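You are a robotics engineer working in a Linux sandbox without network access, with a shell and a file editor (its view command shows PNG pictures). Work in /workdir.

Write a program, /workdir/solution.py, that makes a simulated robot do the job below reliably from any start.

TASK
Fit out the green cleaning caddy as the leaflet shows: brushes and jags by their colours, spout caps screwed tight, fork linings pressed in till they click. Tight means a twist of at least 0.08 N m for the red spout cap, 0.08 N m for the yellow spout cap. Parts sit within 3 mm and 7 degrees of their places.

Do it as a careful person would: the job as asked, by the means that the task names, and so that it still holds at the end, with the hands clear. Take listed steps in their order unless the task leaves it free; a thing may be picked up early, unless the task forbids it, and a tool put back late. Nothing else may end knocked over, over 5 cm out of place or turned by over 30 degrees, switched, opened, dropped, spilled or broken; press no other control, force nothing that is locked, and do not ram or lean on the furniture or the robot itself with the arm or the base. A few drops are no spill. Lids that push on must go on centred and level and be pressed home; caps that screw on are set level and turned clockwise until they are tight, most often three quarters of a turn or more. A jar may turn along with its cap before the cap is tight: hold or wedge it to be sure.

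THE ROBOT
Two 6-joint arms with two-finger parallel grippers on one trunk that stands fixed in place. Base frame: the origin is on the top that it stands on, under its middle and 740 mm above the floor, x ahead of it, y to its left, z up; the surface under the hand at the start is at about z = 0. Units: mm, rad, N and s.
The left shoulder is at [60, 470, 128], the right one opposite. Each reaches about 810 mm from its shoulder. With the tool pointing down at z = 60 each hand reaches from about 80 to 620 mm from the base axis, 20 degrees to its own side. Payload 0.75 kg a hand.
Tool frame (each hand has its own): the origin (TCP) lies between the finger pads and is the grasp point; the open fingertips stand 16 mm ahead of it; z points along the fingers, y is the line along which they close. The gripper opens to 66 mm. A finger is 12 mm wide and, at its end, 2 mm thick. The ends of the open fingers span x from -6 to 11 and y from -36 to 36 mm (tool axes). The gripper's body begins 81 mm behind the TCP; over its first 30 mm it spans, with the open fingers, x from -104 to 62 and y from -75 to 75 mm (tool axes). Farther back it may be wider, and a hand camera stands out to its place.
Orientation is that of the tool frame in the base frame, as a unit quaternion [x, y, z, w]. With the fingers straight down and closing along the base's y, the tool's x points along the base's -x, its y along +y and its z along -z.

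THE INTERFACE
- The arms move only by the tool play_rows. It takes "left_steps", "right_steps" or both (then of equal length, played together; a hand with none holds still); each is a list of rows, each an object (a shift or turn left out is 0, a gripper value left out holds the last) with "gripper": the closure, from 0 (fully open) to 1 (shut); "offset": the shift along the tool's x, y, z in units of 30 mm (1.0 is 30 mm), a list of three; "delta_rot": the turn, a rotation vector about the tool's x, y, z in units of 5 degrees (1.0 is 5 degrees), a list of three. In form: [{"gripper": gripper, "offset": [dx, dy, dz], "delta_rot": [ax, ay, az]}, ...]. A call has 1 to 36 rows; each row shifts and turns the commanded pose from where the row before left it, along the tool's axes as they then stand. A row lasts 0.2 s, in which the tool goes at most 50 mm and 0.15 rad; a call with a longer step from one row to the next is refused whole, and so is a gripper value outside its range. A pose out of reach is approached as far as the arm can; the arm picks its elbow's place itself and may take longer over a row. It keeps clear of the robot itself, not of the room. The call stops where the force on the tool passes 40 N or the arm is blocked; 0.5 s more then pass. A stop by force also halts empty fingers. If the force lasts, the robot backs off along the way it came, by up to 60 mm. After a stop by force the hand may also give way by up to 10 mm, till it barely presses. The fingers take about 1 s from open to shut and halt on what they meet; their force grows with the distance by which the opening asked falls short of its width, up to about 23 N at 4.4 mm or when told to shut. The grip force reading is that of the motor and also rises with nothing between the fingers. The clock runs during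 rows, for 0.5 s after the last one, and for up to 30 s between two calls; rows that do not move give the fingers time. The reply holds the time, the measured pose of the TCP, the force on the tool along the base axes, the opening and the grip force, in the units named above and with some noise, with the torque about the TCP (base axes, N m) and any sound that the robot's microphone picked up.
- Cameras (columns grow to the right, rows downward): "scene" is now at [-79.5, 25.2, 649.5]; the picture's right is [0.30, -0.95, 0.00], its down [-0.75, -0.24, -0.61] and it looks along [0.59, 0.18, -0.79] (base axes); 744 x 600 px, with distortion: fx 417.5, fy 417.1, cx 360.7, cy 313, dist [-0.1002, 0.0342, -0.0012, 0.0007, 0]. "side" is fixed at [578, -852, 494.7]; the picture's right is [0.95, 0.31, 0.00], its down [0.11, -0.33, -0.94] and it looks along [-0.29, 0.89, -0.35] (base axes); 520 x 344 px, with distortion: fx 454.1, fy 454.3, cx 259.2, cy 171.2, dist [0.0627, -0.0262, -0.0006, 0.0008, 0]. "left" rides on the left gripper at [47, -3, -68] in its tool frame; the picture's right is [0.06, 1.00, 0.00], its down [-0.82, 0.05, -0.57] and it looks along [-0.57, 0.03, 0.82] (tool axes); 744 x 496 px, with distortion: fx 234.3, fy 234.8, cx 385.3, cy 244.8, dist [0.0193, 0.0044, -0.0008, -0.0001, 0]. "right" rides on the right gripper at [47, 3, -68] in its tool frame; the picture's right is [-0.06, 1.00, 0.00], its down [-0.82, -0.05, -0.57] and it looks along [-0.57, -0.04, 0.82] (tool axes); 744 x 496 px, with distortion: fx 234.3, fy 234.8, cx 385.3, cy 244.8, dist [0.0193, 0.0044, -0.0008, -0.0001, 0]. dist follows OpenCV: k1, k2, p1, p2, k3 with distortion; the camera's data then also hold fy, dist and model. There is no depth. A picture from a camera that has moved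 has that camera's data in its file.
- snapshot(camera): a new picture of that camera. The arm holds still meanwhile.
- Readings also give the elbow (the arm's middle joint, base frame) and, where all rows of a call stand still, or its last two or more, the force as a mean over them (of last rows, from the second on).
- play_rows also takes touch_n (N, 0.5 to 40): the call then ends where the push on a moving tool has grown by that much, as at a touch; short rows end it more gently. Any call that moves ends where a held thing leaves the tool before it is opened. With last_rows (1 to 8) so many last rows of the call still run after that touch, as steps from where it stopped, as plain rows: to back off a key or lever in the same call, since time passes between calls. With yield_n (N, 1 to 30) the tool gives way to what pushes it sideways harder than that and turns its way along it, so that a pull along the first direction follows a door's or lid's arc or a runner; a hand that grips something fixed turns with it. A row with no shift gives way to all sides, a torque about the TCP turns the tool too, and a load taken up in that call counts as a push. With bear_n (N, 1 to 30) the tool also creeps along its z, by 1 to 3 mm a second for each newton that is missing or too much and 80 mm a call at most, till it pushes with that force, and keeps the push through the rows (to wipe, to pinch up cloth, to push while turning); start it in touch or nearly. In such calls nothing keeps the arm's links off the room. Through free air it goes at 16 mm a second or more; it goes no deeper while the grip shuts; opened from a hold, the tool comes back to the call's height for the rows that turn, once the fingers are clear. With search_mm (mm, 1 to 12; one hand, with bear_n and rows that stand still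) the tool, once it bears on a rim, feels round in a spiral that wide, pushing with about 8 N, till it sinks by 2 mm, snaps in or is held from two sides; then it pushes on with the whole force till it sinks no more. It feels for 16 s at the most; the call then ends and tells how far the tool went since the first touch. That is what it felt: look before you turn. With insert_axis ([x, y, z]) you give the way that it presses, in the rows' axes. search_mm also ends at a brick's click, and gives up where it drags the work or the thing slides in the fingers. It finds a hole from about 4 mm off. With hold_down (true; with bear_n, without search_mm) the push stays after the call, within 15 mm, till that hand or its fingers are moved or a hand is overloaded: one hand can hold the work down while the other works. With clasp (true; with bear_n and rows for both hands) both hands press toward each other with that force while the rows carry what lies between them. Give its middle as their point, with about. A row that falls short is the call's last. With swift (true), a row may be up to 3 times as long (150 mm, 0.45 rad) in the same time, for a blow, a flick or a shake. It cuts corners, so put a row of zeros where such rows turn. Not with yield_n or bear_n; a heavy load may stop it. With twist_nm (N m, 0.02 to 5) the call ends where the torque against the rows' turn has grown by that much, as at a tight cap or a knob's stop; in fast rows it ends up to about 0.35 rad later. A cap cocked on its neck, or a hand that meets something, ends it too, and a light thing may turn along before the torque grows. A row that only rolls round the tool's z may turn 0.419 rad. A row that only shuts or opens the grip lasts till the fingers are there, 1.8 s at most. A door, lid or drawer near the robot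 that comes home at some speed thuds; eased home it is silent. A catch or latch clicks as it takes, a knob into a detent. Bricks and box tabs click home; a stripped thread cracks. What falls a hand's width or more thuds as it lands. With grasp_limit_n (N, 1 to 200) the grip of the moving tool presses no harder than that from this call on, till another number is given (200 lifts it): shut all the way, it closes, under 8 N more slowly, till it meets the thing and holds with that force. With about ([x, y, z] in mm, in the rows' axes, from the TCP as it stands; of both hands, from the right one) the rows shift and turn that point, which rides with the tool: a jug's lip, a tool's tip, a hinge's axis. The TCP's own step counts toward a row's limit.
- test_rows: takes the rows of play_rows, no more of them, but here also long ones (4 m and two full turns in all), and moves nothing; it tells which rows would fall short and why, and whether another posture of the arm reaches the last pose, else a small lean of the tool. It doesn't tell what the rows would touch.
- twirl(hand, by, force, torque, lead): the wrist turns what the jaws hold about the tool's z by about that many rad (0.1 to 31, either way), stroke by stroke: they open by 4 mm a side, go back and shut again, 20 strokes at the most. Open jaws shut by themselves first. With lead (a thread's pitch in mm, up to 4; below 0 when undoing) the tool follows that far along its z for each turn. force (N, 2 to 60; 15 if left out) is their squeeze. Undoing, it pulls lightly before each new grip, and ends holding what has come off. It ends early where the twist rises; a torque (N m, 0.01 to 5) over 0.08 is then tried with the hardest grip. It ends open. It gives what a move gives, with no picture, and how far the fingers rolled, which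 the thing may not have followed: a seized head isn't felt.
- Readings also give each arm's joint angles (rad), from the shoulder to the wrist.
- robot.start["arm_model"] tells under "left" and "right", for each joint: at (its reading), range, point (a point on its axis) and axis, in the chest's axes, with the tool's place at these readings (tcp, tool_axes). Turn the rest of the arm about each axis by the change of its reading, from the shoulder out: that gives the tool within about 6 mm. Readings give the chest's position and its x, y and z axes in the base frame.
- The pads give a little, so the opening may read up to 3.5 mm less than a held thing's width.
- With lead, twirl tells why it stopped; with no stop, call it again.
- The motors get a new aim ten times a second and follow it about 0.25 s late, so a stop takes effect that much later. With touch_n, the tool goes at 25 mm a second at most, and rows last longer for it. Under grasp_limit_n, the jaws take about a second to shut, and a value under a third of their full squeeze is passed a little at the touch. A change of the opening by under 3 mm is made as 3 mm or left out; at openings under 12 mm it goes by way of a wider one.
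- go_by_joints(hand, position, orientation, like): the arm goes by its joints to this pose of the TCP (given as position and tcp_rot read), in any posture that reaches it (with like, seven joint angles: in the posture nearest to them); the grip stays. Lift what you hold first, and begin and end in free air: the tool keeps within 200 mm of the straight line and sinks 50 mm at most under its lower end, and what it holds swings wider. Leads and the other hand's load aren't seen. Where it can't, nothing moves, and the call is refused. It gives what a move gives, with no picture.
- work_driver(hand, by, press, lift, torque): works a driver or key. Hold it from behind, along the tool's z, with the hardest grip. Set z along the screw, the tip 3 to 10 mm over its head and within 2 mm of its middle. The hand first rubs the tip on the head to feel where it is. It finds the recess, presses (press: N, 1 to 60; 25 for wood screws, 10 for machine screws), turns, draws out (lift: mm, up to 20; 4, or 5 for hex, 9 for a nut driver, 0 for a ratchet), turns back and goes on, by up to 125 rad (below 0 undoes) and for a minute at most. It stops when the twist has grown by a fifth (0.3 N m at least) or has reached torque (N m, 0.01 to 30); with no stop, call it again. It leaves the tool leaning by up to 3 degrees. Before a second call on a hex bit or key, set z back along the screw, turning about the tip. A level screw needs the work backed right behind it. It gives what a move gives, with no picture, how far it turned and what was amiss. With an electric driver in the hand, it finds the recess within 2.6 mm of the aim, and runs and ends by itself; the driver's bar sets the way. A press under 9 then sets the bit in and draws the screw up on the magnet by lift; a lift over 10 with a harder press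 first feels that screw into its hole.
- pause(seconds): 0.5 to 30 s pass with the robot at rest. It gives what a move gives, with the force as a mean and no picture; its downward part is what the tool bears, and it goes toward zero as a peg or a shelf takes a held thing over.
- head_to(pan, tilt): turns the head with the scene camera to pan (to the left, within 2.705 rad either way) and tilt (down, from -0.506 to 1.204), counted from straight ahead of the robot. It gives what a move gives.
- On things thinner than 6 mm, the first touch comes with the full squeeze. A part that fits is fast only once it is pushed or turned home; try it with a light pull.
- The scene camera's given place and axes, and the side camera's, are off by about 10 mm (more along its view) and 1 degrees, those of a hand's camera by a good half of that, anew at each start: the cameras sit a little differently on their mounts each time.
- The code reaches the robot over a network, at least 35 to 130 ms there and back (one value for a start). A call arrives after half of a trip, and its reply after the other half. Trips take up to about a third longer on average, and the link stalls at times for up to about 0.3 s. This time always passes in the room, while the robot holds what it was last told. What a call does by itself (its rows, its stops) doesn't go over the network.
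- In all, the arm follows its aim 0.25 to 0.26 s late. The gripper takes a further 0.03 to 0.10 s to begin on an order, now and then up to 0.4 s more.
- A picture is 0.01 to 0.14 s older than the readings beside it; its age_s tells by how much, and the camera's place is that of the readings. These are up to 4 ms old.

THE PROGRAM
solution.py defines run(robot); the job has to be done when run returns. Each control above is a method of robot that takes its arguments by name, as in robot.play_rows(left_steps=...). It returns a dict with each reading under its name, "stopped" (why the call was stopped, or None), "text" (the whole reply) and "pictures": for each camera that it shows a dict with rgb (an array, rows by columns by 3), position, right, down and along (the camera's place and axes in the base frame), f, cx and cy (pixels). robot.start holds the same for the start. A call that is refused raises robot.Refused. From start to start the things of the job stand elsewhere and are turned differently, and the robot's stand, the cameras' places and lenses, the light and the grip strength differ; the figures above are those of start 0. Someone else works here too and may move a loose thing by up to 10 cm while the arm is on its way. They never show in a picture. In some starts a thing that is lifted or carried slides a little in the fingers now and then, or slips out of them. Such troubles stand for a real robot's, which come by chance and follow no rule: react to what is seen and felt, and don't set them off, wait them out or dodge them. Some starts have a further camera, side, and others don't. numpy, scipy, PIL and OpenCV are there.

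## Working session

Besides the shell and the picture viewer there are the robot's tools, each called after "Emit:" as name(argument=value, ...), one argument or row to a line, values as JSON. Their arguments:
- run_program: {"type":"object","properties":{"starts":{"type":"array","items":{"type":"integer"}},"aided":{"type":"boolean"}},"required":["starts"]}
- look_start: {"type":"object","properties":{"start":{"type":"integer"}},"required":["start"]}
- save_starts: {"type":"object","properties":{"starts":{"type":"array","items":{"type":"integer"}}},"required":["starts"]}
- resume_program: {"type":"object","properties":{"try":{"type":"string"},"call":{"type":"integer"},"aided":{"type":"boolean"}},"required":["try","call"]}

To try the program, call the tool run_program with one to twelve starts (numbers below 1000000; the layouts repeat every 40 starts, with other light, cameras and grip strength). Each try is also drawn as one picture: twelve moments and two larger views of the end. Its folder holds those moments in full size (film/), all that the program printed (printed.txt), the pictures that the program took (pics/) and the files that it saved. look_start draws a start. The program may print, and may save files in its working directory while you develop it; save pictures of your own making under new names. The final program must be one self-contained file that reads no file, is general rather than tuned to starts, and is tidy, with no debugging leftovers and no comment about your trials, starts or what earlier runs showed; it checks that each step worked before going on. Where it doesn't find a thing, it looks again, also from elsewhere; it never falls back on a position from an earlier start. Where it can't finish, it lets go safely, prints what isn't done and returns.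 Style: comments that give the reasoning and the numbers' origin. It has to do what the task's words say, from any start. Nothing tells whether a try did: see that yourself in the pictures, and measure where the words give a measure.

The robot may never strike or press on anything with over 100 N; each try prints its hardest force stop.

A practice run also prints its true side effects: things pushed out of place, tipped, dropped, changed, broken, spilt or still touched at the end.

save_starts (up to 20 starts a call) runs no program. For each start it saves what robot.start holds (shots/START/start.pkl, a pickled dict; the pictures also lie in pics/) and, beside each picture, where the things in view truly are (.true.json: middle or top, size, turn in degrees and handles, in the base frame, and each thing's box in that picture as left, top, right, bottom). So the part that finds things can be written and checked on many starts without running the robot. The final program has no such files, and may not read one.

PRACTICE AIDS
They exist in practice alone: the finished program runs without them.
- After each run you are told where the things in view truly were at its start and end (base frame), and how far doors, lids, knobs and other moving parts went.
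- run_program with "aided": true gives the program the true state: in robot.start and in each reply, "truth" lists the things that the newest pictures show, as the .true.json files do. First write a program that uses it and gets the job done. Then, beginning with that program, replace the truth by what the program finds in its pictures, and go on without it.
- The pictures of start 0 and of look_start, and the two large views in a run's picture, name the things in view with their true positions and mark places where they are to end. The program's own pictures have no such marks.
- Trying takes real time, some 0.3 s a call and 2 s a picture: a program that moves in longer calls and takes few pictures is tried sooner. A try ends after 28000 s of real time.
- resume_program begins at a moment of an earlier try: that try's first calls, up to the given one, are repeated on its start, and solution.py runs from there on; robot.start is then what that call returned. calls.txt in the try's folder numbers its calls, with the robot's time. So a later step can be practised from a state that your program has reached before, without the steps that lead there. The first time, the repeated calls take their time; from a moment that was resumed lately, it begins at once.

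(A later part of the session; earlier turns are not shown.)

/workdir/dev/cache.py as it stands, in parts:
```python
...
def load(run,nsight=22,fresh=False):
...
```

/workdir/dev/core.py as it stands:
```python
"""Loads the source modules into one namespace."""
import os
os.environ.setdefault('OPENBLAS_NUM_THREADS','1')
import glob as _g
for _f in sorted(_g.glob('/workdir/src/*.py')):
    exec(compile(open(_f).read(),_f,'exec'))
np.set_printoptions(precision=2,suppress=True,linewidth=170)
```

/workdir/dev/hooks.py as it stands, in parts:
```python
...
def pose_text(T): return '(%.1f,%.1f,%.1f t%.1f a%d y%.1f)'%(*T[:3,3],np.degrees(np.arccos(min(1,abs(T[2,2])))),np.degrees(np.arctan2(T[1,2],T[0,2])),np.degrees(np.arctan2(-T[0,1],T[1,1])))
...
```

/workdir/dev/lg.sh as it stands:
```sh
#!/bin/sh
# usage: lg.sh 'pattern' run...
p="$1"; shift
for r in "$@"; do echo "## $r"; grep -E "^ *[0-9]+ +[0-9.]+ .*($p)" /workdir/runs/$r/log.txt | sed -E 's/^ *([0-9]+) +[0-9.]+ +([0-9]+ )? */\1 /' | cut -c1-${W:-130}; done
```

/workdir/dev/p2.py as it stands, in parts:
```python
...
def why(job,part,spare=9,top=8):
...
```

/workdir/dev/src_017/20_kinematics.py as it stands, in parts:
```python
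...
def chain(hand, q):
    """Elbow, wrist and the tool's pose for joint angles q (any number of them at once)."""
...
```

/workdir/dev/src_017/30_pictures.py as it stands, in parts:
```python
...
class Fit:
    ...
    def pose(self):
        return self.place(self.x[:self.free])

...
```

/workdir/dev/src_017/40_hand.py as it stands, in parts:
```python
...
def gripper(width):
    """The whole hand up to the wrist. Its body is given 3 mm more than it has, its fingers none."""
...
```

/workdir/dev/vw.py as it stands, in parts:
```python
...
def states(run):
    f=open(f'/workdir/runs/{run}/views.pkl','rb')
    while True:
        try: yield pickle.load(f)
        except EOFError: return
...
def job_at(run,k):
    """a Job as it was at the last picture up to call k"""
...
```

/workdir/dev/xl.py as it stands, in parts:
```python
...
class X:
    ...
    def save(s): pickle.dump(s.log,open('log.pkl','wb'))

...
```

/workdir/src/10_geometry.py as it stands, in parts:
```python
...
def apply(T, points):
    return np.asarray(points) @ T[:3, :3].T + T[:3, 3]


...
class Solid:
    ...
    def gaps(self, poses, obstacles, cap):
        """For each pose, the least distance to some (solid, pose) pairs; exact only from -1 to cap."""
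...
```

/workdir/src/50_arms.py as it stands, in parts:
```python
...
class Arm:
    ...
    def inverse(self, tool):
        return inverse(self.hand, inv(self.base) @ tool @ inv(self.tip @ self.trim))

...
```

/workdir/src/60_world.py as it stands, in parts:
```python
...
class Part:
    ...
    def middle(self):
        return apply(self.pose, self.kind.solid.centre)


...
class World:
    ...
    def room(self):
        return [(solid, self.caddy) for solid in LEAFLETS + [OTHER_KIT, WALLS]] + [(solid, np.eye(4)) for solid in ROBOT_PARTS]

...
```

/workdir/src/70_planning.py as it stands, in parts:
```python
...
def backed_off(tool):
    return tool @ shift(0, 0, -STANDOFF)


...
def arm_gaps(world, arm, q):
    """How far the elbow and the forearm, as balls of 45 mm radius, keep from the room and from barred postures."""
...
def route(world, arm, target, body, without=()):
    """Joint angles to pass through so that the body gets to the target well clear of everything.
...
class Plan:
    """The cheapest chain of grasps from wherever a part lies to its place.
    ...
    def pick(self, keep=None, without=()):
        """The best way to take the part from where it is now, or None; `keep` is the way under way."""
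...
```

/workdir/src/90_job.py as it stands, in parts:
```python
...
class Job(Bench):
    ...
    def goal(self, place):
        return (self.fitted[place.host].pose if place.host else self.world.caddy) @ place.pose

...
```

```bash
cd /workdir; cat src/60_world.py
```

```text
# ======================================================================================
# What is known of the bench, and finding parts in pictures
# ======================================================================================

class Part:
    def __init__(self, kind):
        self.kind = kind
        self.pose = None  # None while it is lost or in a hand
        self.views = []  # the latest pictures that show it at this pose
        self.lean = LEVEL
        self.place = None  # where it has been fitted
        self.last_seen = np.array([300.0, 0.0, MAT])
        self.shunned = []  # tool poses from which it has been tried in vain

    @property
    def middle(self):
        return apply(self.pose, self.kind.solid.centre)


FOUND, SURE = 0.58, 0.7  # true matches score from 0.65 to 0.95, false ones mostly under 0.5
LEVEL, LOOSE, FREE = 0.012, 0.04, 0.25  # how far a part may lean (rad): on a level, in a socket, over an edge
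Match = collections.namedtuple("Match", "score pose lean views")
NO_MATCH = Match(0.0, None, LEVEL, [])


def best_of(matches):
    return max(matches, key=lambda match: match.score, default=NO_MATCH)


class World:
    def __init__(self, survey, places):
        self.survey, self.places = survey, places
        self.parts = [Part(place.kind) for place in places]
        self.surveyed = False

    @property
    def caddy(self):
        return self.survey.caddy

    def lost(self):
        held = [arm.held for arm in self.survey.arms.values()]
        return [part for part in self.parts if part.pose is None and part not in held]

    def ground(self):
        return [(solid, self.caddy) for solid in (TABLE, MAT_SHAPE)]

    def things(self, without=()):
        """What stands on the ground."""
        parts = [(part.kind.solid, part.pose) for part in self.parts if part.pose is not None and part not in without]
        return [(solid, self.caddy) for solid in [CADDY] + HOLDERS] + parts

    def room(self):
        return [(solid, self.caddy) for solid in LEAFLETS + [OTHER_KIT, WALLS]] + [(solid, np.eye(4)) for solid in ROBOT_PARTS]

    def obstacles(self, without=()):
        return self.ground() + self.things(without) + self.room()

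    def hazards(self, without=()):
        """The obstacles and, until the parts have been found, all the space that they might fill."""
        return self.obstacles(without) + ([] if self.surveyed else [(UNSEEN, self.caddy)])

    def level(self, xy):
        """The height of the ground, a fixture or a fitted part; minus infinity off the table."""
        levels = np.full(len(xy), -np.inf)
        for solid, pose in self.ground() + self.things([part for part in self.parts if not part.place]):
            if np.linalg.norm(xy - apply(pose, solid.centre)[:2], axis=1).min() < solid.radius:
                levels = np.max([levels] + [piece.top(xy, pose) for piece in solid.pieces], axis=0)
        return levels

    def sunk(self, part):
        """How far the part has to rise to be clear of the holder, pocket or edge that it sits in."""
        points = apply(part.pose, part.kind.solid.skin[0][::4])
        return np.clip((self.level(points[:, :2]) - points[:, 2]).max(), 0, 45)

    def prepare(self, view):
        """Takes the light's colour from the bare mat and table, and readies the view for colours."""
        grid = np.mgrid[-300:420:14, -420:420:14].reshape(2, -1).T
        on_mat = MAT_SHAPE.distance(np.c_[grid, np.full(len(grid), MAT)]) < 0.1
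        points = apply(self.caddy, np.c_[grid, np.where(on_mat, MAT, 0) + 0.5])
        shown = view.shows(points, self.obstacles(), 0)
        colours = view.sample(view.project(points[shown])[None])[0] if shown.any() else view.rgb.reshape(-1, 3)
        if shown.any():
            colours = colours / np.where(on_mat[shown, None], 1, (0.97, 0.81, 0.62))  # the table's wood against the mat
        brightness = colours.mean(1, keepdims=True) + 1
        view.balance(np.median(colours / brightness, axis=0) * np.median(brightness))
        return view

    # ---- rating and fitting a pose

    def best_views(self, part, centre, views, count=3):
        """The views that show most of a place, from close by and from different sides."""
        probes = centre + np.vstack([np.zeros(3), np.eye(3), -np.eye(3)[:2]]) * 0.5 * part.kind.solid.radius
        others, chosen = self.obstacles([part]), []
        worth = np.array([view.shows(probes, others, 0).mean() ** 2 / np.linalg.norm(view.eye - centre) for view in views])
        while len(chosen) < count and worth.max(initial=0) > 1 / 1200:
            chosen.append(views[worth.argmax()])
            worth *= [min(1, angle_between(view.eye - centre, chosen[-1].eye - centre) / (35 * DEG)) for view in views]
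        return chosen

    def rate(self, part, views, pose, lean, reaches=(6, 4, 3), limit=150, expected=False):
        """Fits a pose of the part to some views, and rates it from 0 to 1 by edges and colours.

        A part that is expected there need not show its key colour.
        """
        kind, solid = part.kind, part.kind.solid
        others = in_the_way(views, apply(pose, solid.centre), solid.radius + 10, self.obstacles([part]))
        spread = [6, 6, 6 if lean == FREE else 1.5, lean, lean, 0.2]
        for foot in apply(self.caddy, np.reshape(kind.sockets, (-1, 3))) if pose[2, 2] > 0.98 else ():
            if np.linalg.norm(foot - pose[:3, 3]) < 8:  # a holder tells the height better than a picture does
                pose, spread[2] = shift(0, 0, foot[2] - pose[2, 3]) @ pose, 0.1
        fit = fit_freely(views, solid, pose, spread, others, solid.centre, reaches=reaches, limit=limit)
        patches = [Patches(view, solid, fit.pose, others, 2, slip) for view, slip in zip(views, fit.slips)]
        colour = sum(p.support * p.share for p in patches) / max(sum(p.share for p in patches), 0.3)
        keyed = np.concatenate([p.suits[p.colours == COLOURS.index(kind.key)] for p in patches])
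        doubt = max(0, 0.4 - keyed.mean()) if len(keyed) > 4 * expected else 0.1  # brushes, for one, differ by their collars alone
        doubt += max(0, 0.4 - max(p.share for p in patches))
        return Match((fit.support + colour) / 2 - 0.6 * doubt - 0.1 * lean, fit.pose, lean, views)

    def plausible(self, part, match):
        """The match, marked down if it has the part floating or sunk into something."""
        points = apply(match.pose, part.kind.solid.skin[0][::3])
        gaps = np.min([solid.distance(apply(inv(pose), points)) for solid, pose in self.obstacles([part])], axis=0)
        loose = np.array([solid.distance(apply(inv(pose), points)) for solid, pose in self.things([part]) + self.room()]).min(0)
        upside_down = match.pose[2, 2] < -0.7  # rare, and from afar a block looks the same both ways
        return match._replace(score=match.score - 0.02 * max(0, abs(gaps.min()) - 5) - 2 * np.mean(loose < -1.5) - 0.03 * upside_down)

    def resting_poses(self, kind, xy):
        """The ways that a part may lie at a place: on the level there, or tipped over an edge nearby."""
        rim = ring(0.8 * kind.solid.radius, 0, sides=12)
        levels = np.maximum(0, self.level(np.r_[[xy], xy + rim[:, :2]]))
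        downhill = (levels.mean() - levels[1:]) @ rim
        for orientation in (orientation for rest in kind.rests for orientation in kind.yawed(rest)):
            yield kind.laid(orientation, xy, levels[0]), LEVEL
            if 3 < np.ptp(levels) < 20 and np.linalg.norm(downhill) > 1:
                tipped = turn(np.cross(EZ, unit(downhill)) * min(0.33, np.ptp(levels) / kind.solid.radius)) @ orientation
                yield kind.laid(tipped, xy, levels.min()), FREE

    def guesses(self, part, views, xy, span):
        """For each way that the part may lie, where round xy it best matches the pictures."""
        solid, level = part.kind.solid, max(0, self.level(np.array([xy]))[0])
        others = in_the_way(views, (*xy, level), 2 * solid.radius, self.things([part]) + self.room())
        mm_per_px = np.linalg.norm(views[0].eye - (*xy, level)) / views[0].f
        blur = max(1.5, 0.05 * solid.radius / mm_per_px)  # half a step of yaw moves an edge about that far
        steps = np.arange(-span, span + 1e-6, blur * mm_per_px)
        offsets = np.array([(x, y, 0) for x in steps for y in steps])
        for pose, lean in self.resting_poses(part.kind, xy):
            middle, scores, shares = apply(pose, solid.centre), 0, 0
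            for view in views:
                outline, patches = Outline(view, solid, pose, others, 50), Patches(view, solid, pose, others, 5)
                if patches.share > 0.15 and len(outline.uv) >= 6:
                    moves = (view.project(middle + offsets) - view.project(middle))[:, None]
                    scores += patches.share * (view.on_edges(outline.uv + moves, outline.across, blur).mean(1) +
                                               view.in_colour(patches.uv + moves, patches.colours) @ patches.weights) / 2
                    shares += patches.share
            if shares:
                yield scores.max() / max(shares, 0.4), shift(*offsets[scores.argmax()]) @ pose, lean, blur

    def locate(self, part, views, xy, span):
        """The best match for the part round xy, however it lies."""
        guesses = sorted(self.guesses(part, views[:2], xy, span), key=lambda guess: -guess[0])[:5]
        if not guesses or guesses[0][0] < 0.35:
            return NO_MATCH
        reaches = np.geomspace(max(6, 2.5 * guesses[0][3]), 3, 4).round().astype(int)
        matches = [self.rate(part, views, pose, lean, reaches, 80) for _, pose, lean, _ in guesses]
        best = best_of(matches)
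        starts = [best.pose]
        if 0.45 < best.score < SURE:
            middle = shift(*apply(best.pose, part.kind.solid.centre))
            starts += [middle @ turn(sign * 0.25 * axis) @ inv(middle) @ best.pose for axis in (EX, EY) for sign in (1, -1)]
        matches += [self.rate(part, views, pose, FREE, reaches + 1, 80) for pose in starts]
        return best_of(self.plausible(part, match) for match in matches)

    # ---- finding parts

    def proposals(self, part, view):
        """Places where the picture shows about as much of the part's key colour as it should, with weights."""
        kind, expected = part.kind, part.kind.key_area
        _, _, stats, centres = cv2.connectedComponentsWithStats(cv2.medianBlur(view.mask(kind.key), 3) & view.valid)
        rays = view.rays(centres[1:])
        falls = np.minimum(rays[:, 2], -0.01)
        areas = stats[1:, cv2.CC_STAT_AREA] * ((view.eye[2] - 25) / falls / view.f) ** 2 * (rays @ view.camera[:3, 2]) ** 3
        fitting = (falls < -0.3) & (areas > 0.12 * expected) & (areas < 4 * expected)
        for height in kind.key_heights if fitting.any() else ():
            levels = np.arange(110, -1, -2)
            points = view.eye + rays[fitting, None] * ((levels + height - view.eye[2]) / falls[fitting, None])[..., None]
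            landed = levels <= self.level(points[..., :2].reshape(-1, 2)).reshape(-1, len(levels)) + 1
            points = points[np.arange(len(points)), landed.argmax(1)]
            distances = np.linalg.norm(points - view.eye, axis=1)
            good = landed.any(1) & (distances < 520) & view.shows(points, self.obstacles([part]), 0)
            weights = 200 / np.maximum(distances, 200) / (1 + np.log(areas[fitting] / expected) ** 2)
            # With a known thing behind it, the colour most likely belongs to that.
            behind = view.on_level(centres[1:][fitting], MAT + 2)
            weights[~in_sight(view.eye, behind, self.things([part]) + self.room(), 2)] *= 0.05
            yield from zip(points[good, :2], weights[good])

    def search(self, part, views):
        """The best match for a part in the holders' free sockets or where its colour shows."""
        kind, best = part.kind, NO_MATCH
        for foot in kind.sockets:
            pose = self.caddy @ shift(*foot)
            chosen = self.best_views(part, apply(pose, kind.solid.centre) + 0.5 * kind.sunk * EZ, views)
            if chosen and not any(other.pose is not None and apart(other.pose, pose)[0] < 15 for other in self.parts):
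                best = best_of([best, self.rate(part, chosen, pose, LOOSE, (8, 6, 4, 3))])
        if best.score > FOUND:
            return best
        span = 6 + 0.6 * kind.solid.radius
        found = [(*xy, weight) for view in views for xy, weight in self.proposals(part, view)]
        found = np.array(found).reshape(-1, 3)
        for _ in range(5):
            if best.score > SURE or not len(found):
                break
            close = np.linalg.norm(found[:, None, :2] - found[:, :2], axis=2) < span
            group = close[(close @ found[:, 2]).argmax()]
            xy, weight, found = np.average(found[group, :2], 0, found[group, 2]), found[group, 2].sum(), found[~group]
            chosen = self.best_views(part, np.r_[xy, max(0, self.level(xy[None])[0]) + 0.5 * kind.solid.radius], views)
            match = self.locate(part, chosen, xy, span) if chosen else NO_MATCH
            note("    try", kind.name, xy, "w%.1f n%d %.2f" % (weight, len(chosen), match.score), show(part, match))  # DEV
            best = best_of([best, match])
        return best

    def detect(self, views, parts):
        """Looks for those of these parts that are lost: the plainest first, since they hide and mimic others."""
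        for part in 2 * sorted(parts, key=lambda part: (not part.kind.sockets, -part.kind.key_area)):
            if part.pose is None:
                match = self.search(part, views)
                note("  detect", part.kind.name, "%.2f" % match.score, show(part, match))  # DEV
                if match.score > FOUND:
                    _, part.pose, part.lean, part.views = match

    # ---- keeping track of parts

    def confirm(self, part, view):
        """Sharpens the part's pose by a new picture, or marks it lost if it isn't there."""
        match = self.rate(part, [view], part.pose, part.lean, (10, 6, 4, 3), expected=True)
        if match.score < SURE:
            match = best_of([match, self.locate(part, [view], part.middle[:2], 6 + 0.6 * part.kind.solid.radius)])
        note("  confirm", part.kind.name, "%.2f" % match.score, show(part, match))  # DEV
        if match.score < FOUND - 0.08:
            part.last_seen, part.pose, part.views = part.middle, None, []
            return False
        earlier = part.views[:2] if np.linalg.norm(apply(match.pose, part.kind.solid.centre) - part.middle) < 10 else []
        if earlier:
            together = best_of(self.rate(part, [view] + earlier, match.pose, lean, (6, 4, 3), 200) for lean in {match.lean, FREE})
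            note("  together", len(together.views), "%.2f" % together.score, show(part, together))  # DEV
            match = together if together.score > min(SURE, match.score - 0.1) else match
        _, part.pose, part.lean, part.views = match
        return True

    def review(self, view, without=()):
        """Looks afresh for any loose part close by whose colours are gone from its place."""
        for part in self.parts:
            if part.pose is not None and not part.place and part not in without and np.linalg.norm(part.middle - view.eye) < 280:
                patches = Patches(view, part.kind.solid, part.pose, self.obstacles([part]), 2)
                keyed = patches.suits[patches.colours == COLOURS.index(part.kind.key)]
                if patches.share > 0.7 and len(keyed) > 3 and keyed.mean() < 0.3 and not self.confirm(part, view):
                    self.detect([view], [part])

    def refit_grip(self, view):
        """Finds how the held part sits in the fingers: as it was taken or, if that fits worse, slid or swung.

        A swing shows so little that it is believed only on good evidence, or once the part has been pushed.
        """
        arm = view.arm
        solid, tool, pad = arm.held.kind.solid, arm.tool, shift(*arm.pinch.pad)

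        down = -tool[2, :3] * (1, 0, 1)
        pad = pad @ turn(swing(EZ, unit(down)))  # with z along the way that the part would slide

        def attempt(start, spread):
            fit = Fit([view], solid, lambda x: tool @ pad @ step(x) @ start @ inv(pad) @ arm.taken, spread,
                      self.things(), reaches=(12, 8, 5, 3) if spread[0] > 0.9 else (6, 4, 3), limit=200, noise=1.0)
            return Match((fit.support + Patches(view, solid, fit.pose, self.things()).support) / 2, fit.pose, FREE, [view])

        # The pads fix the part's y and its turns about x and z.
        match = attempt(np.eye(4), (0.8, 0.3, 0.8, 0.012, 0.025, 0.015))
        starts = [(0, 0)] if match.score > 0.78 else itertools.product((0, 5, 11), (0, -0.25, 0.25))
        slid = best_of(attempt(shift(0, 0, slide) @ rot_y(swung), (1, 0.5, 4, 0.03, 0.15, 0.04)) for slide, swung in starts)
        note("  grip %.2f %.2f" % (match.score, slid.score), *(grip_text(arm, inv(tool) @ m.pose) for m in (match, slid)))  # DEV
        arm.grip = inv(tool) @ match.pose
        if slid.score > max(match.score + (0.02 if arm.strained else 0.08), 0.55):
            arm.grip = arm.taken = inv(tool) @ slid.pose
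        view.blockers.append((solid, inv(arm.mount) @ arm.grip))

    def refit_seated(self, part, view):
        """Sharpens the pose of a fitted part, which has no more than its play to move in."""
        others = in_the_way([view], part.middle, part.kind.solid.radius, self.obstacles([part]))
        fit = fit_freely([view], part.kind.solid, part.pose, (0.7, 0.7, 0.5, 0.008, 0.008, 0.015), others, reaches=(5, 4, 3), noise=1.0)
        note("  host %.2f %d" % (fit.support, fit.count), fit.x[:3], np.degrees(fit.x[3:6]))  # DEV
        if fit.support > 0.5:
            part.pose = fit.pose
```

```bash
cd /workdir; sed -n 178p runs/018_start13/log.txt | cut -c1-900; grep -n "ROBOT_PARTS\|OTHER_KIT\|LEAFLETS\|WALLS" -A3 src/45_models.py | head -60; cat src/20_kinematics.py | head -60; cat src/40_hand.py; grep -h SHORT runs/01[5-8]*/log.txt | grep -v "row 1[34]: the arm would meet the robot's body" | cut -c1-300 | head
```

```text
 262  317.1    26 SHORT left hand would fall short: row 13 (row 13: the arm would meet the robot's body; short by 9.0 mm and 0.0 rad; no clear posture reaches the last pose from here; it does with the tool turned by [-0.244, 0.07, 0.017] rad about the base axes)
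99:LEAFLETS = [leaflet_shape((-215, 215)), leaflet_shape((-1100, -620))]
100:OTHER_KIT = Solid([box((-120, 200), (-1200, -442), (0, MAT)), box((-110, 190), (-1200, -477), (MAT, 110))])
101:WALLS = Solid([box((-700, 600), (453, 600), (-50, 900)), box((495, 600), (-1300, 600), (-50, 900))])
102-UNSEEN = Solid([box((-330, 440), (-470, 432), (0, 100)), box((85, 185), (217, 323), (0, 160)), box((81, 120), (-414, -376), (0, 130))])
103-# The robot's own head post and the feet of its arms, in the base frame, with the berth that it gives them.
104:ROBOT_PARTS = [Solid([lathe([(55, 0), (55, 100)], sides=12),
105-                      Piece(np.vstack([ring(28, 100, sides=12), ring(28, 700, (-90, 0), 12)]))])]
106:ROBOT_PARTS += [Solid([lathe([(108, 0), (108, 22)], at=shoulder[:2], sides=12), lathe([(88, 22), (78, 180)], at=shoulder[:2], sides=12)])
107-                for shoulder in SHOULDER.values()]
# ======================================================================================
# The arms' kinematics. Joint angles are those of the right arm; the left one reads its
# waist and its two rolls with the opposite sign. Lengths are those of robot.start["arm_model"].
# ======================================================================================

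HANDS = ("left", "right")
SHOULDER = {"left": np.array([60.0, 470.0, 128.0]), "right": np.array([60.0, -470.0, 128.0])}
JOINT_SIGNS = {"left": np.array([-1, 1, 1, -1, 1, -1]), "right": np.ones(6)}
# Toward the middle, a waist is held back at 1.34 rad, where the arm would meet the trunk.
JOINT_RANGE = {hand: np.array([waist, (-1.815, 1.222), (0.035, 3.107), (-3.054, 3.054), (-1.833, 2.199), (-3.054, 3.054)])
               for hand, waist in (("left", (-1.34, 2.0)), ("right", (-2.0, 1.34)))}
UPPER_ARM, FOREARM, HAND = np.array([59.55, 0.0, 300.0]), 300.0, 199.8
JOINT_STIFFNESS = np.array([90, 240, 240, 95, 100, 10])  # N m per rad, from the force readings while pressing
DOWN = rot_y(np.pi)  # the tool's orientation with the fingers straight down


def spins(axis, angles):
    """Rotation matrices about a coordinate axis (1 for y, 2 for z) for an array of angles."""
    R = np.zeros(np.shape(angles) + (3, 3))
    i, j = (axis + 1) % 3, (axis + 2) % 3
    R[..., axis, axis] = 1
    R[..., i, i] = R[..., j, j] = np.cos(angles)
    R[..., j, i] = np.sin(angles)
    R[..., i, j] = -R[..., j, i]
    return R


def chain(hand, q):
    """Elbow, wrist and the tool's pose for joint angles q (any number of them at once)."""
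    q = np.moveaxis(np.asarray(q, float), -1, 0)
    R = spins(2, q[0]) @ spins(1, q[1])
    elbow = SHOULDER[hand] + R @ UPPER_ARM
    R = R @ spins(1, q[2])
    wrist = elbow + FOREARM * R[..., 2]
    tool = np.zeros(q.shape[1:] + (4, 4))
    tool[..., :3, :3] = R @ spins(2, q[3]) @ spins(1, q[4]) @ spins(2, q[5])
    tool[..., :3, 3] = wrist + HAND * tool[..., :3, 2]
    tool[..., 3, 3] = 1
    return elbow, wrist, tool


def forward(hand, q):
    return chain(hand, q)[2]


def inverse(hand, tool):
    """Joint angles for tool poses, elbow up and wrist bent as at the start; NaN out of reach."""
    wrist = tool[..., :3, 3] - HAND * tool[..., :3, 2] - SHOULDER[hand]
    out, up = np.hypot(wrist[..., 0], wrist[..., 1]), wrist[..., 2]
    upper, kink = np.linalg.norm(UPPER_ARM), np.arctan2(UPPER_ARM[0], UPPER_ARM[2])
    with np.errstate(invalid="ignore"):
        bend = np.arccos((out ** 2 + up ** 2 - upper ** 2 - FOREARM ** 2) / (2 * upper * FOREARM))
    waist = np.arctan2(wrist[..., 1], wrist[..., 0])
    shoulder = np.arctan2(out, up) - np.arctan2(FOREARM * np.sin(bend), upper + FOREARM * np.cos(bend)) - kink
    M = np.swapaxes(spins(2, waist) @ spins(1, shoulder + bend + kink), -1, -2) @ tool[..., :3, :3]
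    return np.stack([waist, shoulder, bend + kink, np.arctan2(M[..., 1, 2], M[..., 0, 2]),
                     np.arccos(np.clip(M[..., 2, 2], -1, 1)), np.arctan2(M[..., 2, 1], -M[..., 2, 0])], -1)


def in_range(hand, q, margin):
# ======================================================================================
# The gripper's shape, measured in the hand cameras' pictures (tool frame)
# ======================================================================================

FULL_OPENING = 66.0


class Setback(Exception):
    """A step did not come off; the job looks again and has another go at it."""


def finger_lines(width):
    """Stretches of the fingers' outline as their own camera sees it, y counted out from the pad."""
    stretches = [((14.56, 15.5, -15), (8.38, 1.8, 16), -0.45, 0.93), ((8.04, 0, 16.08), (-1.56, 0, 16.19), 0.15, 0.85),
                 ((-1.56, 0, 16.19), (-21.69, 5.56, -40), 0.05, 1.1), ((-8.89, 19.85, -30), (-0.15, 9.75, -5), -0.2, 0.2),
                 ((3.11, 1.87, -5), (10.19, 6.34, -43.7), 0.65, 0.93)]
    marks = []
    for side in (1, -1):
        for a, b, *ends in stretches:
            points = np.add(a, np.outer(ends[::side], np.subtract(b, a))) + (0, width / 2, 0)
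            marks.append(Mark(points * (1, side, 1), (0.57, 0, -0.82)))
    return Solid([box((0, 1), (0, 1), (-300, -299))], marks, spacing=1.0)


@functools.lru_cache(maxsize=None)
def fingers(width):
    """Both fingers, a little generous, for what they hide in a picture."""
    blade = [(9, 0, 17), (-2, 0, 17), (9, 2.5, 17), (-2, 2.5, 17), (22, 25, -45), (26, 5, -45), (-24, 5, -45), (-22, 25, -45)]
    root = list(itertools.product((-26, 30), (5, 32), (-40, -66)))
    return Solid([Piece(np.add(corners, (0, width / 2, 0)) * (1, side, 1))
                  for corners in (blade, root) for side in (1, -1)], spacing=50)


@functools.lru_cache(maxsize=None)
def gripper(width):
    """The whole hand up to the wrist. Its body is given 3 mm more than it has, its fingers none."""
    blade = [(8.5, 0, 16), (-2, 0, 16), (8.5, 2.3, 16), (-2, 2.3, 16), (23, 27, -45), (29, 6, -45), (-24, 6, -45), (-21, 27, -45)]
    root = list(itertools.product((-24, 29), (6, 28), (-45, -70)))
    jaws = [Piece(np.add(corners, (0, width / 2, 0)) * (1, side, 1)) for corners in (blade, root) for side in (1, -1)]
    rail, motor = box((-24, 28), (-78, 78), (-67, -103)), box((-60, 25), (-23, 23), (-82, -165))
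    cameras = [box((25, 66), (-10, 10), (-66, -95)), box((-115, -57), (-28, 28), (-89, -141))]
    return Solid(jaws + [rail, motor, box((-40, 40), (-40, 40), (-150, -240))] + cameras)
 365  460.5    33 SHORT left hand would fall short: row 4, 5, 6 (row 4: joint 5 at its end (1 is at the shoulder); short by 5.0 mm and 0.0 rad; no clear posture reaches the last pose from here; it does with the tool turned by [0.0, -0.175, -0.209] rad about the base axes)
 682  881.8    50 SHORT left hand would fall short: row 4, 5, 6 (row 4: joint 5 at its end (1 is at the shoulder); short by 11.0 mm and 0.0 rad; no clear posture reaches the last pose from here; it does with the tool turned by [0.07, -0.244, 0.0] rad about the base axes)
 684  882.8    50 SHORT left hand would fall short: row 4, 5, 6 (row 4: joint 5 at its end (1 is at the shoulder); short by 11.0 mm and 0.0 rad; no clear posture reaches the last pose from here; it does with the tool turned by [0.07, -0.244, 0.0] rad about the base axes)
 686  883.6    50 SHORT left hand would fall short: row 4, 5, 6 (row 4: joint 5 at its end (1 is at the shoulder); short by 11.0 mm and 0.0 rad; no clear posture reaches the last pose from here; it does with the tool turned by [0.07, -0.244, 0.0] rad about the base axes)
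 688  884.4    50 SHORT left hand would fall short: row 4, 5, 6 (row 4: joint 5 at its end (1 is at the shoulder); short by 11.0 mm and 0.0 rad; no clear posture reaches the last pose from here; it does with the tool turned by [0.07, -0.244, 0.0] rad about the base axes)
 690  885.2    50 SHORT left hand would fall short: row 4, 5, 6 (row 4: joint 5 at its end (1 is at the shoulder); short by 11.0 mm and 0.0 rad; no clear posture reaches the last pose from here; it does with the tool turned by [0.07, -0.244, 0.0] rad about the base axes)
 692  886.0    50 SHORT left hand would fall short: row 4, 5, 6 (row 4: joint 5 at its end (1 is at the shoulder); short by 11.0 mm and 0.0 rad; no clear posture reaches the last pose from here; it does with the tool turned by [0.07, -0.244, 0.0] rad about the base axes)
 694  886.8    50 SHORT left hand would fall short: row 4, 5, 6 (row 4: joint 5 at its end (1 is at the shoulder); short by 11.0 mm and 0.0 rad; no clear posture reaches the last pose from here; it does with the tool turned by [0.07, -0.244, 0.0] rad about the base axes)
 696  887.6    50 SHORT left hand would fall short: row 4, 5, 6 (row 4: joint 5 at its end (1 is at the shoulder); short by 11.0 mm and 0.0 rad; no clear posture reaches the last pose from here; it does with the tool turned by [0.07, -0.244, 0.0] rad about the base axes)
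 698  888.4    50 SHORT left hand would fall short: row 4, 5, 6 (row 4: joint 5 at its end (1 is at the shoulder); short by 11.0 mm and 0.0 rad; no clear posture reaches the last pose from here; it does with the tool turned by [0.07, -0.244, 0.0] rad about the base axes)
```

```bash
cd /workdir/dev; cat > q1.py <<'E'
from vw import *
from core import *
job=job_at('018_start13',262)
W=job.world
part=[p for p in W.parts if p.kind.name=='fork lining' and p.pose is not None and abs(p.middle[0]-251)<30][0]
pl=job.PL['left lining'];plan=Plan(W,job.arms,part,pl,job.goal(pl));pick=plan.pick();arm=pick.arm
print(pose_text(pick.tool),pick.cost)
for T in (pick.tool,backed_off(pick.tool)):
    q=arm.inverse(T);e,w,t=chain('left',q);print(q.round(2),e.round(),w.round(),t[:3,3].round(),t[:3,0].round(2),t[:3,2].round(2))
    print([round(float(gripper(66).gaps(T[None],[o],200)[0]),1) for o in W.room()], arm_gaps(W,arm,q[None]))
print(arm.joints)
st=route(W,arm,backed_off(pick.tool),gripper(66));print(np.round(st,2))
E
python3 q1.py
```

```text
Traceback (most recent call last):
  File "/workdir/dev/q1.py", line 7, in <module>
    print(pose_text(pick.tool),pick.cost)
          ^^^^^^^^^
NameError: name 'pose_text' is not defined
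```

```bash
cd /workdir/dev; cat > q2.py <<'E'
from p2 import *
S=list(states('018_start38'));print([d['k'] for d in S])
job=job_at('018_start38',80)
for part in [p for p in job.world.parts if 'solvent' in p.kind.name]:
    print(part.middle.round(),part.pose.round(2));why(job,part,top=10)
for i,t in enumerate(job.world.room()): print(i,apply(t[1],t[0].corners).min(0).round(),apply(t[1],t[0].corners).max(0).round())
E
python3 q2.py; W=200 ./lg.sh 'SETBACK|pick|=====|hindr' 018_start38 | head; sed -n 88,99p ../src/45_models.py; ls ../runs/018_start38 ../runs/018_start38/*/ | head -30
```

```text
[77, 80, 83, 86, 89, 92]
[584.  80.  20.] [[ -0.08  -0.83   0.54 561.04]
 [ -0.01   0.55   0.84  43.68]
 [ -1.     0.06  -0.06  22.85]
 [  0.     0.     0.     1.  ]]
left 72 posture ok 0 sunk 2.4029557121604554
right 72 posture ok 5 sunk 2.4029557121604554
   [0. 1. 0.] z12 lean 56 pc0.9 [(np.float64(-10.1), 'thing13'), (np.float64(-1.5), 'room0')]
   [0. 1. 0.] z36 lean 56 pc1.1 [(np.float64(-15.5), 'room0'), (np.float64(-2.3), 'thing13')]
   [0. 1. 0.] z12 lean 56 pc0.9 [(np.float64(-21.0), 'thing13'), (np.float64(-20.6), 'ground')]
   [0. 1. 0.] z36 lean 56 pc1.1 [(np.float64(-21.9), 'ground'), (np.float64(-19.0), 'thing13')]
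   [0. 1. 0.] z12 lean 41 pc1.3 [(np.float64(-26.2), 'thing13'), (np.float64(-2.5), 'room0')]
0 [504.  72.   0.] [674. 503. 266.]
1 [ 502. -813.    0.] [ 672. -332.  266.]
2 [ 183. -912.    0.] [ 506. -153.  110.]
3 [ -392. -1013.   -50.] [908. 890. 900.]
4 [-118.  -56.    0.] [ 56.  56. 700.]
5 [-50. 360.   0.] [170. 580. 180.]
6 [ -50. -580.    0.] [ 170. -360.  180.]
## 018_start38
74 ===== solvent bottle
74 SETBACK the solvent bottle can't be gripped where it lies
74 SETBACK the solvent bottle can't be gripped where it lies
74 SETBACK the solvent bottle can't be gripped where it lies
74 SETBACK the solvent bottle can't be gripped where it lies
74 SETBACK the solvent bottle can't be gripped where it lies
74 SETBACK the solvent bottle can't be gripped where it lies
74 SETBACK the solvent bottle can't be gripped where it lies
74 SETBACK the solvent bottle can't be gripped where it lies
    return Solid([prism([(198, 0), (204, 0), (367, 266), (361, 266)], ys)])


CADDY = caddy_shape()
# What stands fast round the caddy, in the caddy's frame: what things may rest on, and the rest.
TABLE = Solid([box((-420, 440), (-1300, 432), (-60, 0))])
MAT_SHAPE = Solid([box((-113.4, 194), (-429, 428), (0, MAT))])
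RACK_SOCKETS = [(145, y, 18.5) for y in range(-140, 141, 56)]  # where the foot of a part in a holder stands
FORK_SOCKETS, HANDLE_SOCKET = [(135, 235, 15), (135, 305, 15)], (100, -395, 16)
HOLDERS = [Solid([box((134, 156), (-160, 160), (0, 31.5))]), Solid([box((87, 114), (-408.5, -382), (0, 38))]),
           Solid([box((x - 44.5, x + 44.5), (y - 16, y + 16), (0, 38)) for x, y, _ in FORK_SOCKETS])]
LEAFLETS = [leaflet_shape((-215, 215)), leaflet_shape((-1100, -620))]
../runs/018_start38:
calls.txt
film
film.png
log.txt
pics
printed.txt
rec.pkl
solution.py
views.pkl

../runs/018_start38/film/:
00_0s.png
01_15s.png
02_22s.png
03_40s.png
04_53s.png
05_58s.png
06_70s.png
07_76s.png
08_88s.png
09_118s.png
10_134s.png
11_146s.png

../runs/018_start38/pics/:
000_left.json
000_left.png
000_right.json
000_right.png
```

```bash
cd /workdir/dev; sed -i 's/print(pose_text(pick.tool),pick.cost)/print(pick.tool.round(2),pick.cost)/' q1.py; python3 q1.py; cd ../runs/018_start38; ls pics | tr '\n' ' '; python3 - <<'E'
from PIL import Image
import glob
a=Image.open('pics/000_scene.png');print(a.size)
E
cat ../../dev/g3.py
```

```text
[[ -0.18  -0.97   0.18 246.4 ]
 [ -0.68   0.26   0.68 505.14]
 [ -0.71  -0.    -0.71  32.39]
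 [  0.     0.     0.     1.  ]] 7.218525800951085
[-0.59 -0.11  2.71  0.88  1.06 -2.55] [ 82. 455. 433.] [211. 369. 176.] [248. 505.  34.] [-0.18 -0.69 -0.71] [ 0.18  0.68 -0.71]
[200.0, 200.0, 200.0, 63.5, 200.0, 8.9, 200.0] [27.94]
[-0.74 -0.21  2.63  0.72  1.24 -2.49] [ 58. 472. 434.] [203. 339. 208.] [240. 475.  66.] [-0.18 -0.69 -0.71] [ 0.18  0.68 -0.71]
[200.0, 200.0, 200.0, 94.2, 200.0, 10.8, 200.0] [49.16]
[ 0.35 -0.49  2.55 -0.09  1.01  2.35]
[[ 0.35 -0.49  2.55 -0.09  1.01  2.35]
 [-0.54 -0.25  1.84  0.55  1.74  2.52]
 [-0.74 -0.33  2.58  0.69  1.38 -2.37]
 [-0.74 -0.21  2.63  0.72  1.24 -2.49]]
000_left.json 000_left.png 000_right.json 000_right.png 000_scene.json 000_scene.png 000_side.json 000_side.png 008_left.json 008_left.png 011_left.json 011_left.png 015_left.json 015_left.png 018_left.json 018_left.png 022_left.json 022_left.png 025_left.json 025_left.png 031_right.json 031_right.png 035_right.json 035_right.png 039_right.json 039_right.png 042_right.json 042_right.png 046_right.json 046_right.png 049_right.json 049_right.png 053_right.json 053_right.png 056_right.json 056_right.png 062_left.json 062_left.png 066_left.json 066_left.png 069_left.json 069_left.png 072_left.json 072_left.png 076_left.json 076_left.png 079_left.json 079_left.png 083_left.json 083_left.png 087_left.json 087_left.png 091_left.json 091_left.png 094_left.json 094_left.png 098_left.json 098_left.png 102_left.json 102_left.png 105_left.json 105_left.png 108_left.json 108_left.png (744, 600)
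"""usage: g3.py 0171:192 ... overlay of all known parts; optional goal overlay"""
from vw import *
ims=[];L=[];z=float(os.environ.get('Z',1));n=int(os.environ.get('N',2));W=int(os.environ.get('PW',1200))
for a in sys.argv[1:]:
    run,ks=a.split(':');ks=list(map(int,ks.split(',')));run=run[:3]+'_start'+run[3:]
    have=[d['k'] for d in states(run)];ks=[max(h for h in have if h<=k) for k in ks]
    for v in views(run,lambda d:d['k'] in ks):
        o=[Outline(v,KINDS[v.held].solid,v.tool@v.grip)] if v.held else []
        o+=[Outline(v,KINDS[nm].solid,P,[t for t in others(v) if t[1] is not P],150) for nm,P,pl in v.parts if P is not None]
        w,h=W/n/z,W/1.5/n/z;cy=248 if z<1 else 190
        ims.append(draw(v,outlines=o,f=z,crop=(372-w/2,cy-h/2,372+w/2,cy+h/2),g=.55));L.append('%s %d'%(run[:3]+run[9:],v.k))
mont(ims,n,'a',L)
```

```bash
cd /workdir/runs/018_start38; python3 - <<'E'
from PIL import Image
import glob
a=Image.open('pics/000_scene.png');b=Image.open('pics/000_side.png')
im=Image.new('RGB',(1488,1100))
im.paste(a.crop((300,60,620,260)).resize((744,465),Image.LANCZOS),(0,0));im.paste(b.crop((200,60,460,220)).resize((744,458),Image.LANCZOS),(744,0))
im.paste(Image.open('pics/066_left.png'),(0,470));im.paste(Image.open('pics/056_right.png'),(744,470))
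im.crop((0,0,1488,966)).save('/workdir/pics/a.png')
E
cd /workdir; python3 - <<'E'
import json,glob
for f in sorted(glob.glob('shots/38/pics/*.true.json'))[:1]:
    d=json.load(open(f))
    for t in (d if isinstance(d,list) else d.get('things',d)): print(t)
E
sed -n 1,143p src/47_kinds.py
```

```text
{'name': 'caddy fork', 'centre': [445.0, 525.0, 85.0], 'size': [16.0, 84.0, 140.0], 'yaw': -90.0, 'tilt': 0, 'foot_top_z': [15.0, 155.0], 'box': [456, 217, 502, 307]}
{'name': 'caddy fork', 'centre': [445.0, 595.0, 85.0], 'size': [16.0, 84.0, 140.0], 'yaw': -90.0, 'tilt': 0, 'foot_top_z': [15.0, 155.0]}
{'name': 'three colour tip block', 'centre': [234.0, 640.0, 32.0], 'size': [105.0, 56.0, 40.0], 'yaw': -5.0, 'tilt': 0, 'foot_top_z': [12.0, 52.0], 'box': [552, 17, 691, 145]}
{'name': 'red bore brush', 'centre': [455.0, 262.0, 56.0], 'size': [10.0, 10.0, 75.0], 'yaw': -90.0, 'tilt': 0, 'foot_top_z': [18.0, 93.0], 'box': [299, 225, 316, 248]}
{'name': 'yellow bore brush', 'centre': [455.0, 430.0, 56.0], 'size': [10.0, 10.0, 75.0], 'yaw': -90.0, 'tilt': 0, 'foot_top_z': [18.0, 93.0], 'box': [407, 233, 414, 257]}
{'name': 'blue bore brush', 'centre': [455.0, 206.0, 56.0], 'size': [10.0, 10.0, 75.0], 'yaw': -90.0, 'tilt': 0, 'foot_top_z': [18.0, 93.0]}
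{'name': 'red patch jag', 'centre': [455.0, 150.0, 47.0], 'size': [10.0, 10.0, 57.0], 'yaw': -90.0, 'tilt': 0, 'foot_top_z': [18.0, 75.0]}
{'name': 'yellow patch jag', 'centre': [455.0, 318.0, 47.0], 'size': [10.0, 10.0, 57.0], 'yaw': -90.0, 'tilt': 0, 'foot_top_z': [18.0, 75.0], 'box': [339, 227, 348, 244]}
{'name': 'blue patch jag', 'centre': [455.0, 374.0, 47.0], 'size': [10.0, 10.0, 57.0], 'yaw': -90.0, 'tilt': 0, 'foot_top_z': [18.0, 75.0], 'box': [373, 231, 381, 247]}
{'name': 'square solvent bottle', 'centre': [586.0, 77.0, 25.0], 'size': [44.0, 44.0, 86.0], 'yaw': -90.0, 'tilt': 87, 'foot_top_z': [0.0, 50.0]}
{'name': 'square oil bottle', 'centre': [470.0, -61.0, 52.0], 'size': [34.0, 34.0, 80.0], 'yaw': -112.0, 'tilt': 0, 'foot_top_z': [12.0, 92.0], 'box': [74, 202, 145, 240]}
{'name': 'patch tin', 'centre': [232.0, -42.0, 27.0], 'size': [50.0, 50.0, 30.0], 'yaw': -63.0, 'tilt': 0, 'foot_top_z': [12.0, 42.0], 'box': [-23, -13, 69, 61]}
{'name': 'wooden rod handle', 'centre': [410.0, -105.0, 71.0], 'size': [24.0, 24.0, 110.0], 'yaw': -90.0, 'tilt': 0, 'foot_top_z': [16.0, 126.0], 'box': [-8, 175, 73, 211]}
{'name': 'brass rod guide', 'centre': [166.0, 91.0, 9.0], 'size': [20.0, 20.0, 30.0], 'yaw': 82.0, 'tilt': 90, 'foot_top_z': [-4.0, 22.0], 'box': [126, -18, 150, -9]}
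{'name': 'orange fork lining', 'centre': [359.0, 656.0, 25.0], 'size': [25.0, 50.0, 43.0], 'yaw': -17.0, 'tilt': 90, 'foot_top_z': [12.0, 37.0], 'box': [539, 173, 593, 208]}
{'name': 'red spout cap', 'centre': [417.0, 73.0, 26.0], 'size': [27.0, 27.0, 40.0], 'yaw': 175.0, 'tilt': 90, 'foot_top_z': [12.0, 39.0], 'box': [182, 185, 215, 210]}
# ======================================================================================
# The kinds of part: how they can lie, how they can be held, and where each one belongs
# ======================================================================================

ROUND = 24  # a round part counts as having this many equal turns
UPRIGHT, ON_SIDE, UPSIDE_DOWN, FLAT = np.eye(4), rot_y(90 * DEG), rot_y(180 * DEG), rot_x(90 * DEG)

# The pads meet a part at `point`, closing along `axis`. `pad` is the spot of the pads that
# lies there, in the tool's frame; they carry best at their middle, 6 mm from their ends.
Pinch = collections.namedtuple("Pinch", "point axis width cost pad", defaults=(0.0, (3, 0, 10)))
NOT_TO_FIT = 6.0  # the cost of a pinch that will only do to get a part out of a corner


class Kind:
    """`rests` are the ways it may be found, and `parks` those in which it is safe to put it down.

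    `key` is the colour that gives it away; it may stand `sunk` deep in one of the holders' `sockets`.
    The jaws come at it `spare` mm wider than it is. A `slender` part swings easily in the fingers.
    """

    def __init__(self, name, solid, symmetry, key, parks, rests, pinches, sockets=(), sunk=0.0, slender=False):
        self.name, self.solid, self.key, self.sockets, self.sunk, self.slender = name, solid, key, sockets, sunk, slender
        self.spare = 14.0 if slender else 22.0
        self.drop = 4.0 if slender else 0.0  # how far it may slide down its hole by itself
        self.parks, self.rests, self.pinches = parks, parks + rests, pinches
        self.turns = np.array([rot_z(2 * np.pi * k / symmetry) for k in range(symmetry)])

    def yawed(self, rest):
        """The rest at every 15 degrees of yaw that makes a difference."""
        count = ROUND // len(self.turns) if abs(rest[2, 2]) > 0.99 else ROUND
        return [rot_z(2 * np.pi * k / ROUND) @ rest for k in range(count)]

    def laid(self, orientation, xy, level):
        """The pose with this orientation that has its middle over xy and rests on a level."""
        middle = apply(orientation, self.solid.centre)
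        foot = apply(orientation, self.solid.corners)[:, 2].min()
        return shift(xy[0] - middle[0], xy[1] - middle[1], level - foot) @ orientation

    def spun_like(self, pose, other):
        """The pose turned about the part's own axis, as far as its symmetry allows, to be most like another."""
        M, pitch = pose[:3, :3].T @ other[:3, :3], 2 * np.pi / len(self.turns)
        angle = np.arctan2(M[1, 0] - M[0, 1], M[0, 0] + M[1, 1])
        return pose @ rot_z(angle if len(self.turns) == ROUND else round(angle / pitch) * pitch)

    def key_area(self):
        """The key colour's area in a picture: on average a body shows a quarter of its surface."""
        keyed = self.solid.skin[2] == COLOURS.index(self.key)
        return keyed.sum() / 600 * sum(piece.hull.area for piece in self.solid.pieces) / 4

    def key_heights(self):
        """How high over its support the key colour may show; heights close together count as one."""
        points, _, colours = self.solid.skin
        keyed = points[colours == COLOURS.index(self.key)]
        heights = sorted(np.percentile(apply(self.laid(rest, (0, 0), 0), keyed)[:, 2], 65) for rest in self.rests)
        return heights[:1] + heights[-1:] if heights[-1] - heights[0] > 20 else [np.mean(heights)]

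    def grasps(self):
        """Pinches from every 15 degrees round the closing line that leave the hand clear of the part."""
        grasps = []
        for pinch in self.pinches:
            across = turn(swing(EY, pinch.axis)) @ DOWN
            flips = (0, np.pi) if len(self.turns) == 1 or pinch.axis[2] else (0,)  # else a turn of the part does it
            tools = np.array([shift(*pinch.point) @ across @ rot_y(lean) @ rot_z(flip) @ inv(shift(*pinch.pad))
                              for lean in np.arange(24) * 15 * DEG for flip in flips])
            clear = gripper(pinch.width + 4).gaps(tools, [(self.solid, np.eye(4))], 5) > 0.7
            grasps += [Grasp(tool, pinch) for tool in tools[clear]]
        return grasps


Grasp = collections.namedtuple("Grasp", "tool pinch")  # the tool's pose in the part's frame


def bottle_kind(name, colour, key, half, shoulder, top, label_half, bands):
    pinches = [Pinch((0, 0, shoulder * 0.5), EY, 2 * half), Pinch((0, 0, shoulder * 0.75), EY, 2 * half, 0.2),
               Pinch((0, 0, 12), EY, 2 * half, 2.0), Pinch((0, 0, shoulder - 8), EY, 2 * half, 1.5)]
    pinches += [Pinch((0, 0, top - 6), rot_z(angle * DEG)[:3, 1], 19.4, 3.0) for angle in (0, 30, 60)]
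    return Kind(name, bottle_shape(colour, half, shoulder, top, label_half, bands), 4, key, [UPRIGHT, ON_SIDE], [], pinches)


def cap_kind(colour):
    pinches = [Pinch((0, 0, 10), EY, 26.7), Pinch((0, 0, 25), EY, 7.4, NOT_TO_FIT, (3, 0, 13))]
    return Kind(colour + " cap", cap_shape(colour), ROUND, colour, [UPRIGHT, ON_SIDE], [rot_y(117 * DEG)], pinches)


def rod_kind(colour, name, head, solid):
    # Only pads that cover most of the collar keep a rod from swinging when its foot is pushed.
    pinches = [Pinch((0, 0, 20), EY, 9.0, 0.0, (3, 0, 12)), Pinch((0, 0, 20), EY, 9.0, 1.5, (3, 0, 14)),
               Pinch((0, 0, 45), EY, 2 * head, NOT_TO_FIT, (3, 0, 13))]
    return Kind(f"{colour} {name}", solid, ROUND, colour, [rot_y(88 * DEG)], [], pinches, RACK_SOCKETS, 14, slender=True)


BLOCK = Kind("tip block", block_shape(), 1, "yellow", [UPRIGHT, FLAT, inv(FLAT)], [ON_SIDE, inv(ON_SIDE), UPSIDE_DOWN],
             [Pinch((0, 0, 32), EX, 56), Pinch((0, 0, 20), EX, 56, 0.3), Pinch((0, 0, 20), EZ, 40, 0.3),
              Pinch((0, 26, 32), EX, 56, 4.0), Pinch((0, -26, 32), EX, 56, 4.0)])
GUIDE = Kind("brass guide", guide_shape(), ROUND, "brass", [UPRIGHT, rot_y(102 * DEG)], [rot_y(87 * DEG)],
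             [Pinch((0, 0, 11), EY, 19.6), Pinch((0, 0, 14), EY, 19.6, 2.0, (3, 0, 14))])
TIN = Kind("patch tin", tin_shape(), ROUND, "blue", [UPRIGHT, ON_SIDE], [UPSIDE_DOWN],
           [Pinch((0, 0, 24), EY, 50.2), Pinch((0, 0, 15), EY, 50, 0.2)])
JAGS = {colour: rod_kind(colour, "jag", head, rod_shape(colour, 2, 36.4, head, 53, 57, "brass"))
        for colour, head in (("red", 2.5), ("yellow", 3.2), ("blue", 4.4))}
BRUSHES = {colour: rod_kind(colour, "brush", head, rod_shape(colour, 0.9, 32, head, 73.5, 75, "copper"))
           for colour, head in (("red", 2.7), ("yellow", 3.5), ("blue", 4.3))}
SOLVENT = bottle_kind("solvent bottle", "brown", "brown", 22, 72.3, 86, 17, (("pale", 32.3, 51.4), ("red", 51.4, 57.5)))
OIL = bottle_kind("oil bottle", "pale", "yellow", 17, 66.3, 80, 13, (("yellow", 46.4, 51.1),))
RED_CAP, YELLOW_CAP = cap_kind("red"), cap_kind("yellow")
HANDLE = Kind("rod handle", handle_shape(), ROUND, "walnut", [ON_SIDE], [],
              [Pinch((0, 0, 69), EY, 24), Pinch((0, 0, 85), EY, 24, 0.6)], [HANDLE_SOCKET], 22)
FORK = Kind("fork", fork_shape(), 2, "black", [FLAT, UPRIGHT], [],
            [Pinch((0, 0, z), EY, 16, (z - 62) / 40) for z in (62, 76, 83, 90)] + [Pinch((0, 0, 70), EX, 54, 1.0)],
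            FORK_SOCKETS, 23)
LINING = Kind("fork lining", lining_shape(), 2, "orange", [UPRIGHT, FLAT], [ON_SIDE, UPSIDE_DOWN],
              [Pinch((0, 0, 14), EY, 25), Pinch((0, 0, 21), EX, 50.2), Pinch((0, 0, 32), EX, 50.2, 0.6)] +
              [Pinch((x, 8, 21.6), EZ, 43.2, NOT_TO_FIT) for x in (21, -21)])

# A place is a pose in its host's frame. The host is the caddy (None) or the part in an earlier
# place, and `depth` is how far the part travels in it.
Place = collections.namedtuple("Place", "name kind host pose depth fix", defaults=(None,))


def leaflet():
    """The places in the leaflet's order."""
    yield Place("tip block", BLOCK, None, shift(-32, 75, DECK - 20), 20)
    yield Place("brass guide", GUIDE, None, shift(42, 45, DECK), PIN_TOP - DECK)
    yield Place("patch tin", TIN, None, shift(-36, -28, DECK - 14), 14)
    for row, kinds in ((-15, JAGS), (15, BRUSHES)):
        for y, colour in ((35, "red"), (0, "yellow"), (-35, "blue")):
            yield Place(kinds[colour].name, kinds[colour], "tip block", shift(row, y, 26.2), 13.8)
    yield Place("solvent bottle", SOLVENT, None, shift(38, -40, DECK - 24), 24)
    yield Place("oil bottle", OIL, None, shift(-30, -102, DECK - 24), 24)
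    yield Place("red cap", RED_CAP, "solvent bottle", shift(0, 0, 78.8), 7.2, "screw")
    yield Place("yellow cap", YELLOW_CAP, "oil bottle", shift(0, 0, 72.8), 7.2, "screw")
    yield Place("rod handle", HANDLE, None, shift(42, 105, DECK - 22), 22)
    for name, y in (("left fork", 162), ("right fork", -162)):
        yield Place(name, FORK, None, shift(0, y, END_TOP - 42), 42)
    for side in ("left", "right"):
        yield Place(side + " lining", LINING, side + " fork", shift(0, 0, 100), 31.4, "click")


CAP_PITCH = 3.0  # mm a turn
CAP_TWIST = 0.18  # N m: the 0.08 asked for, and as much again for the wrist's friction
```

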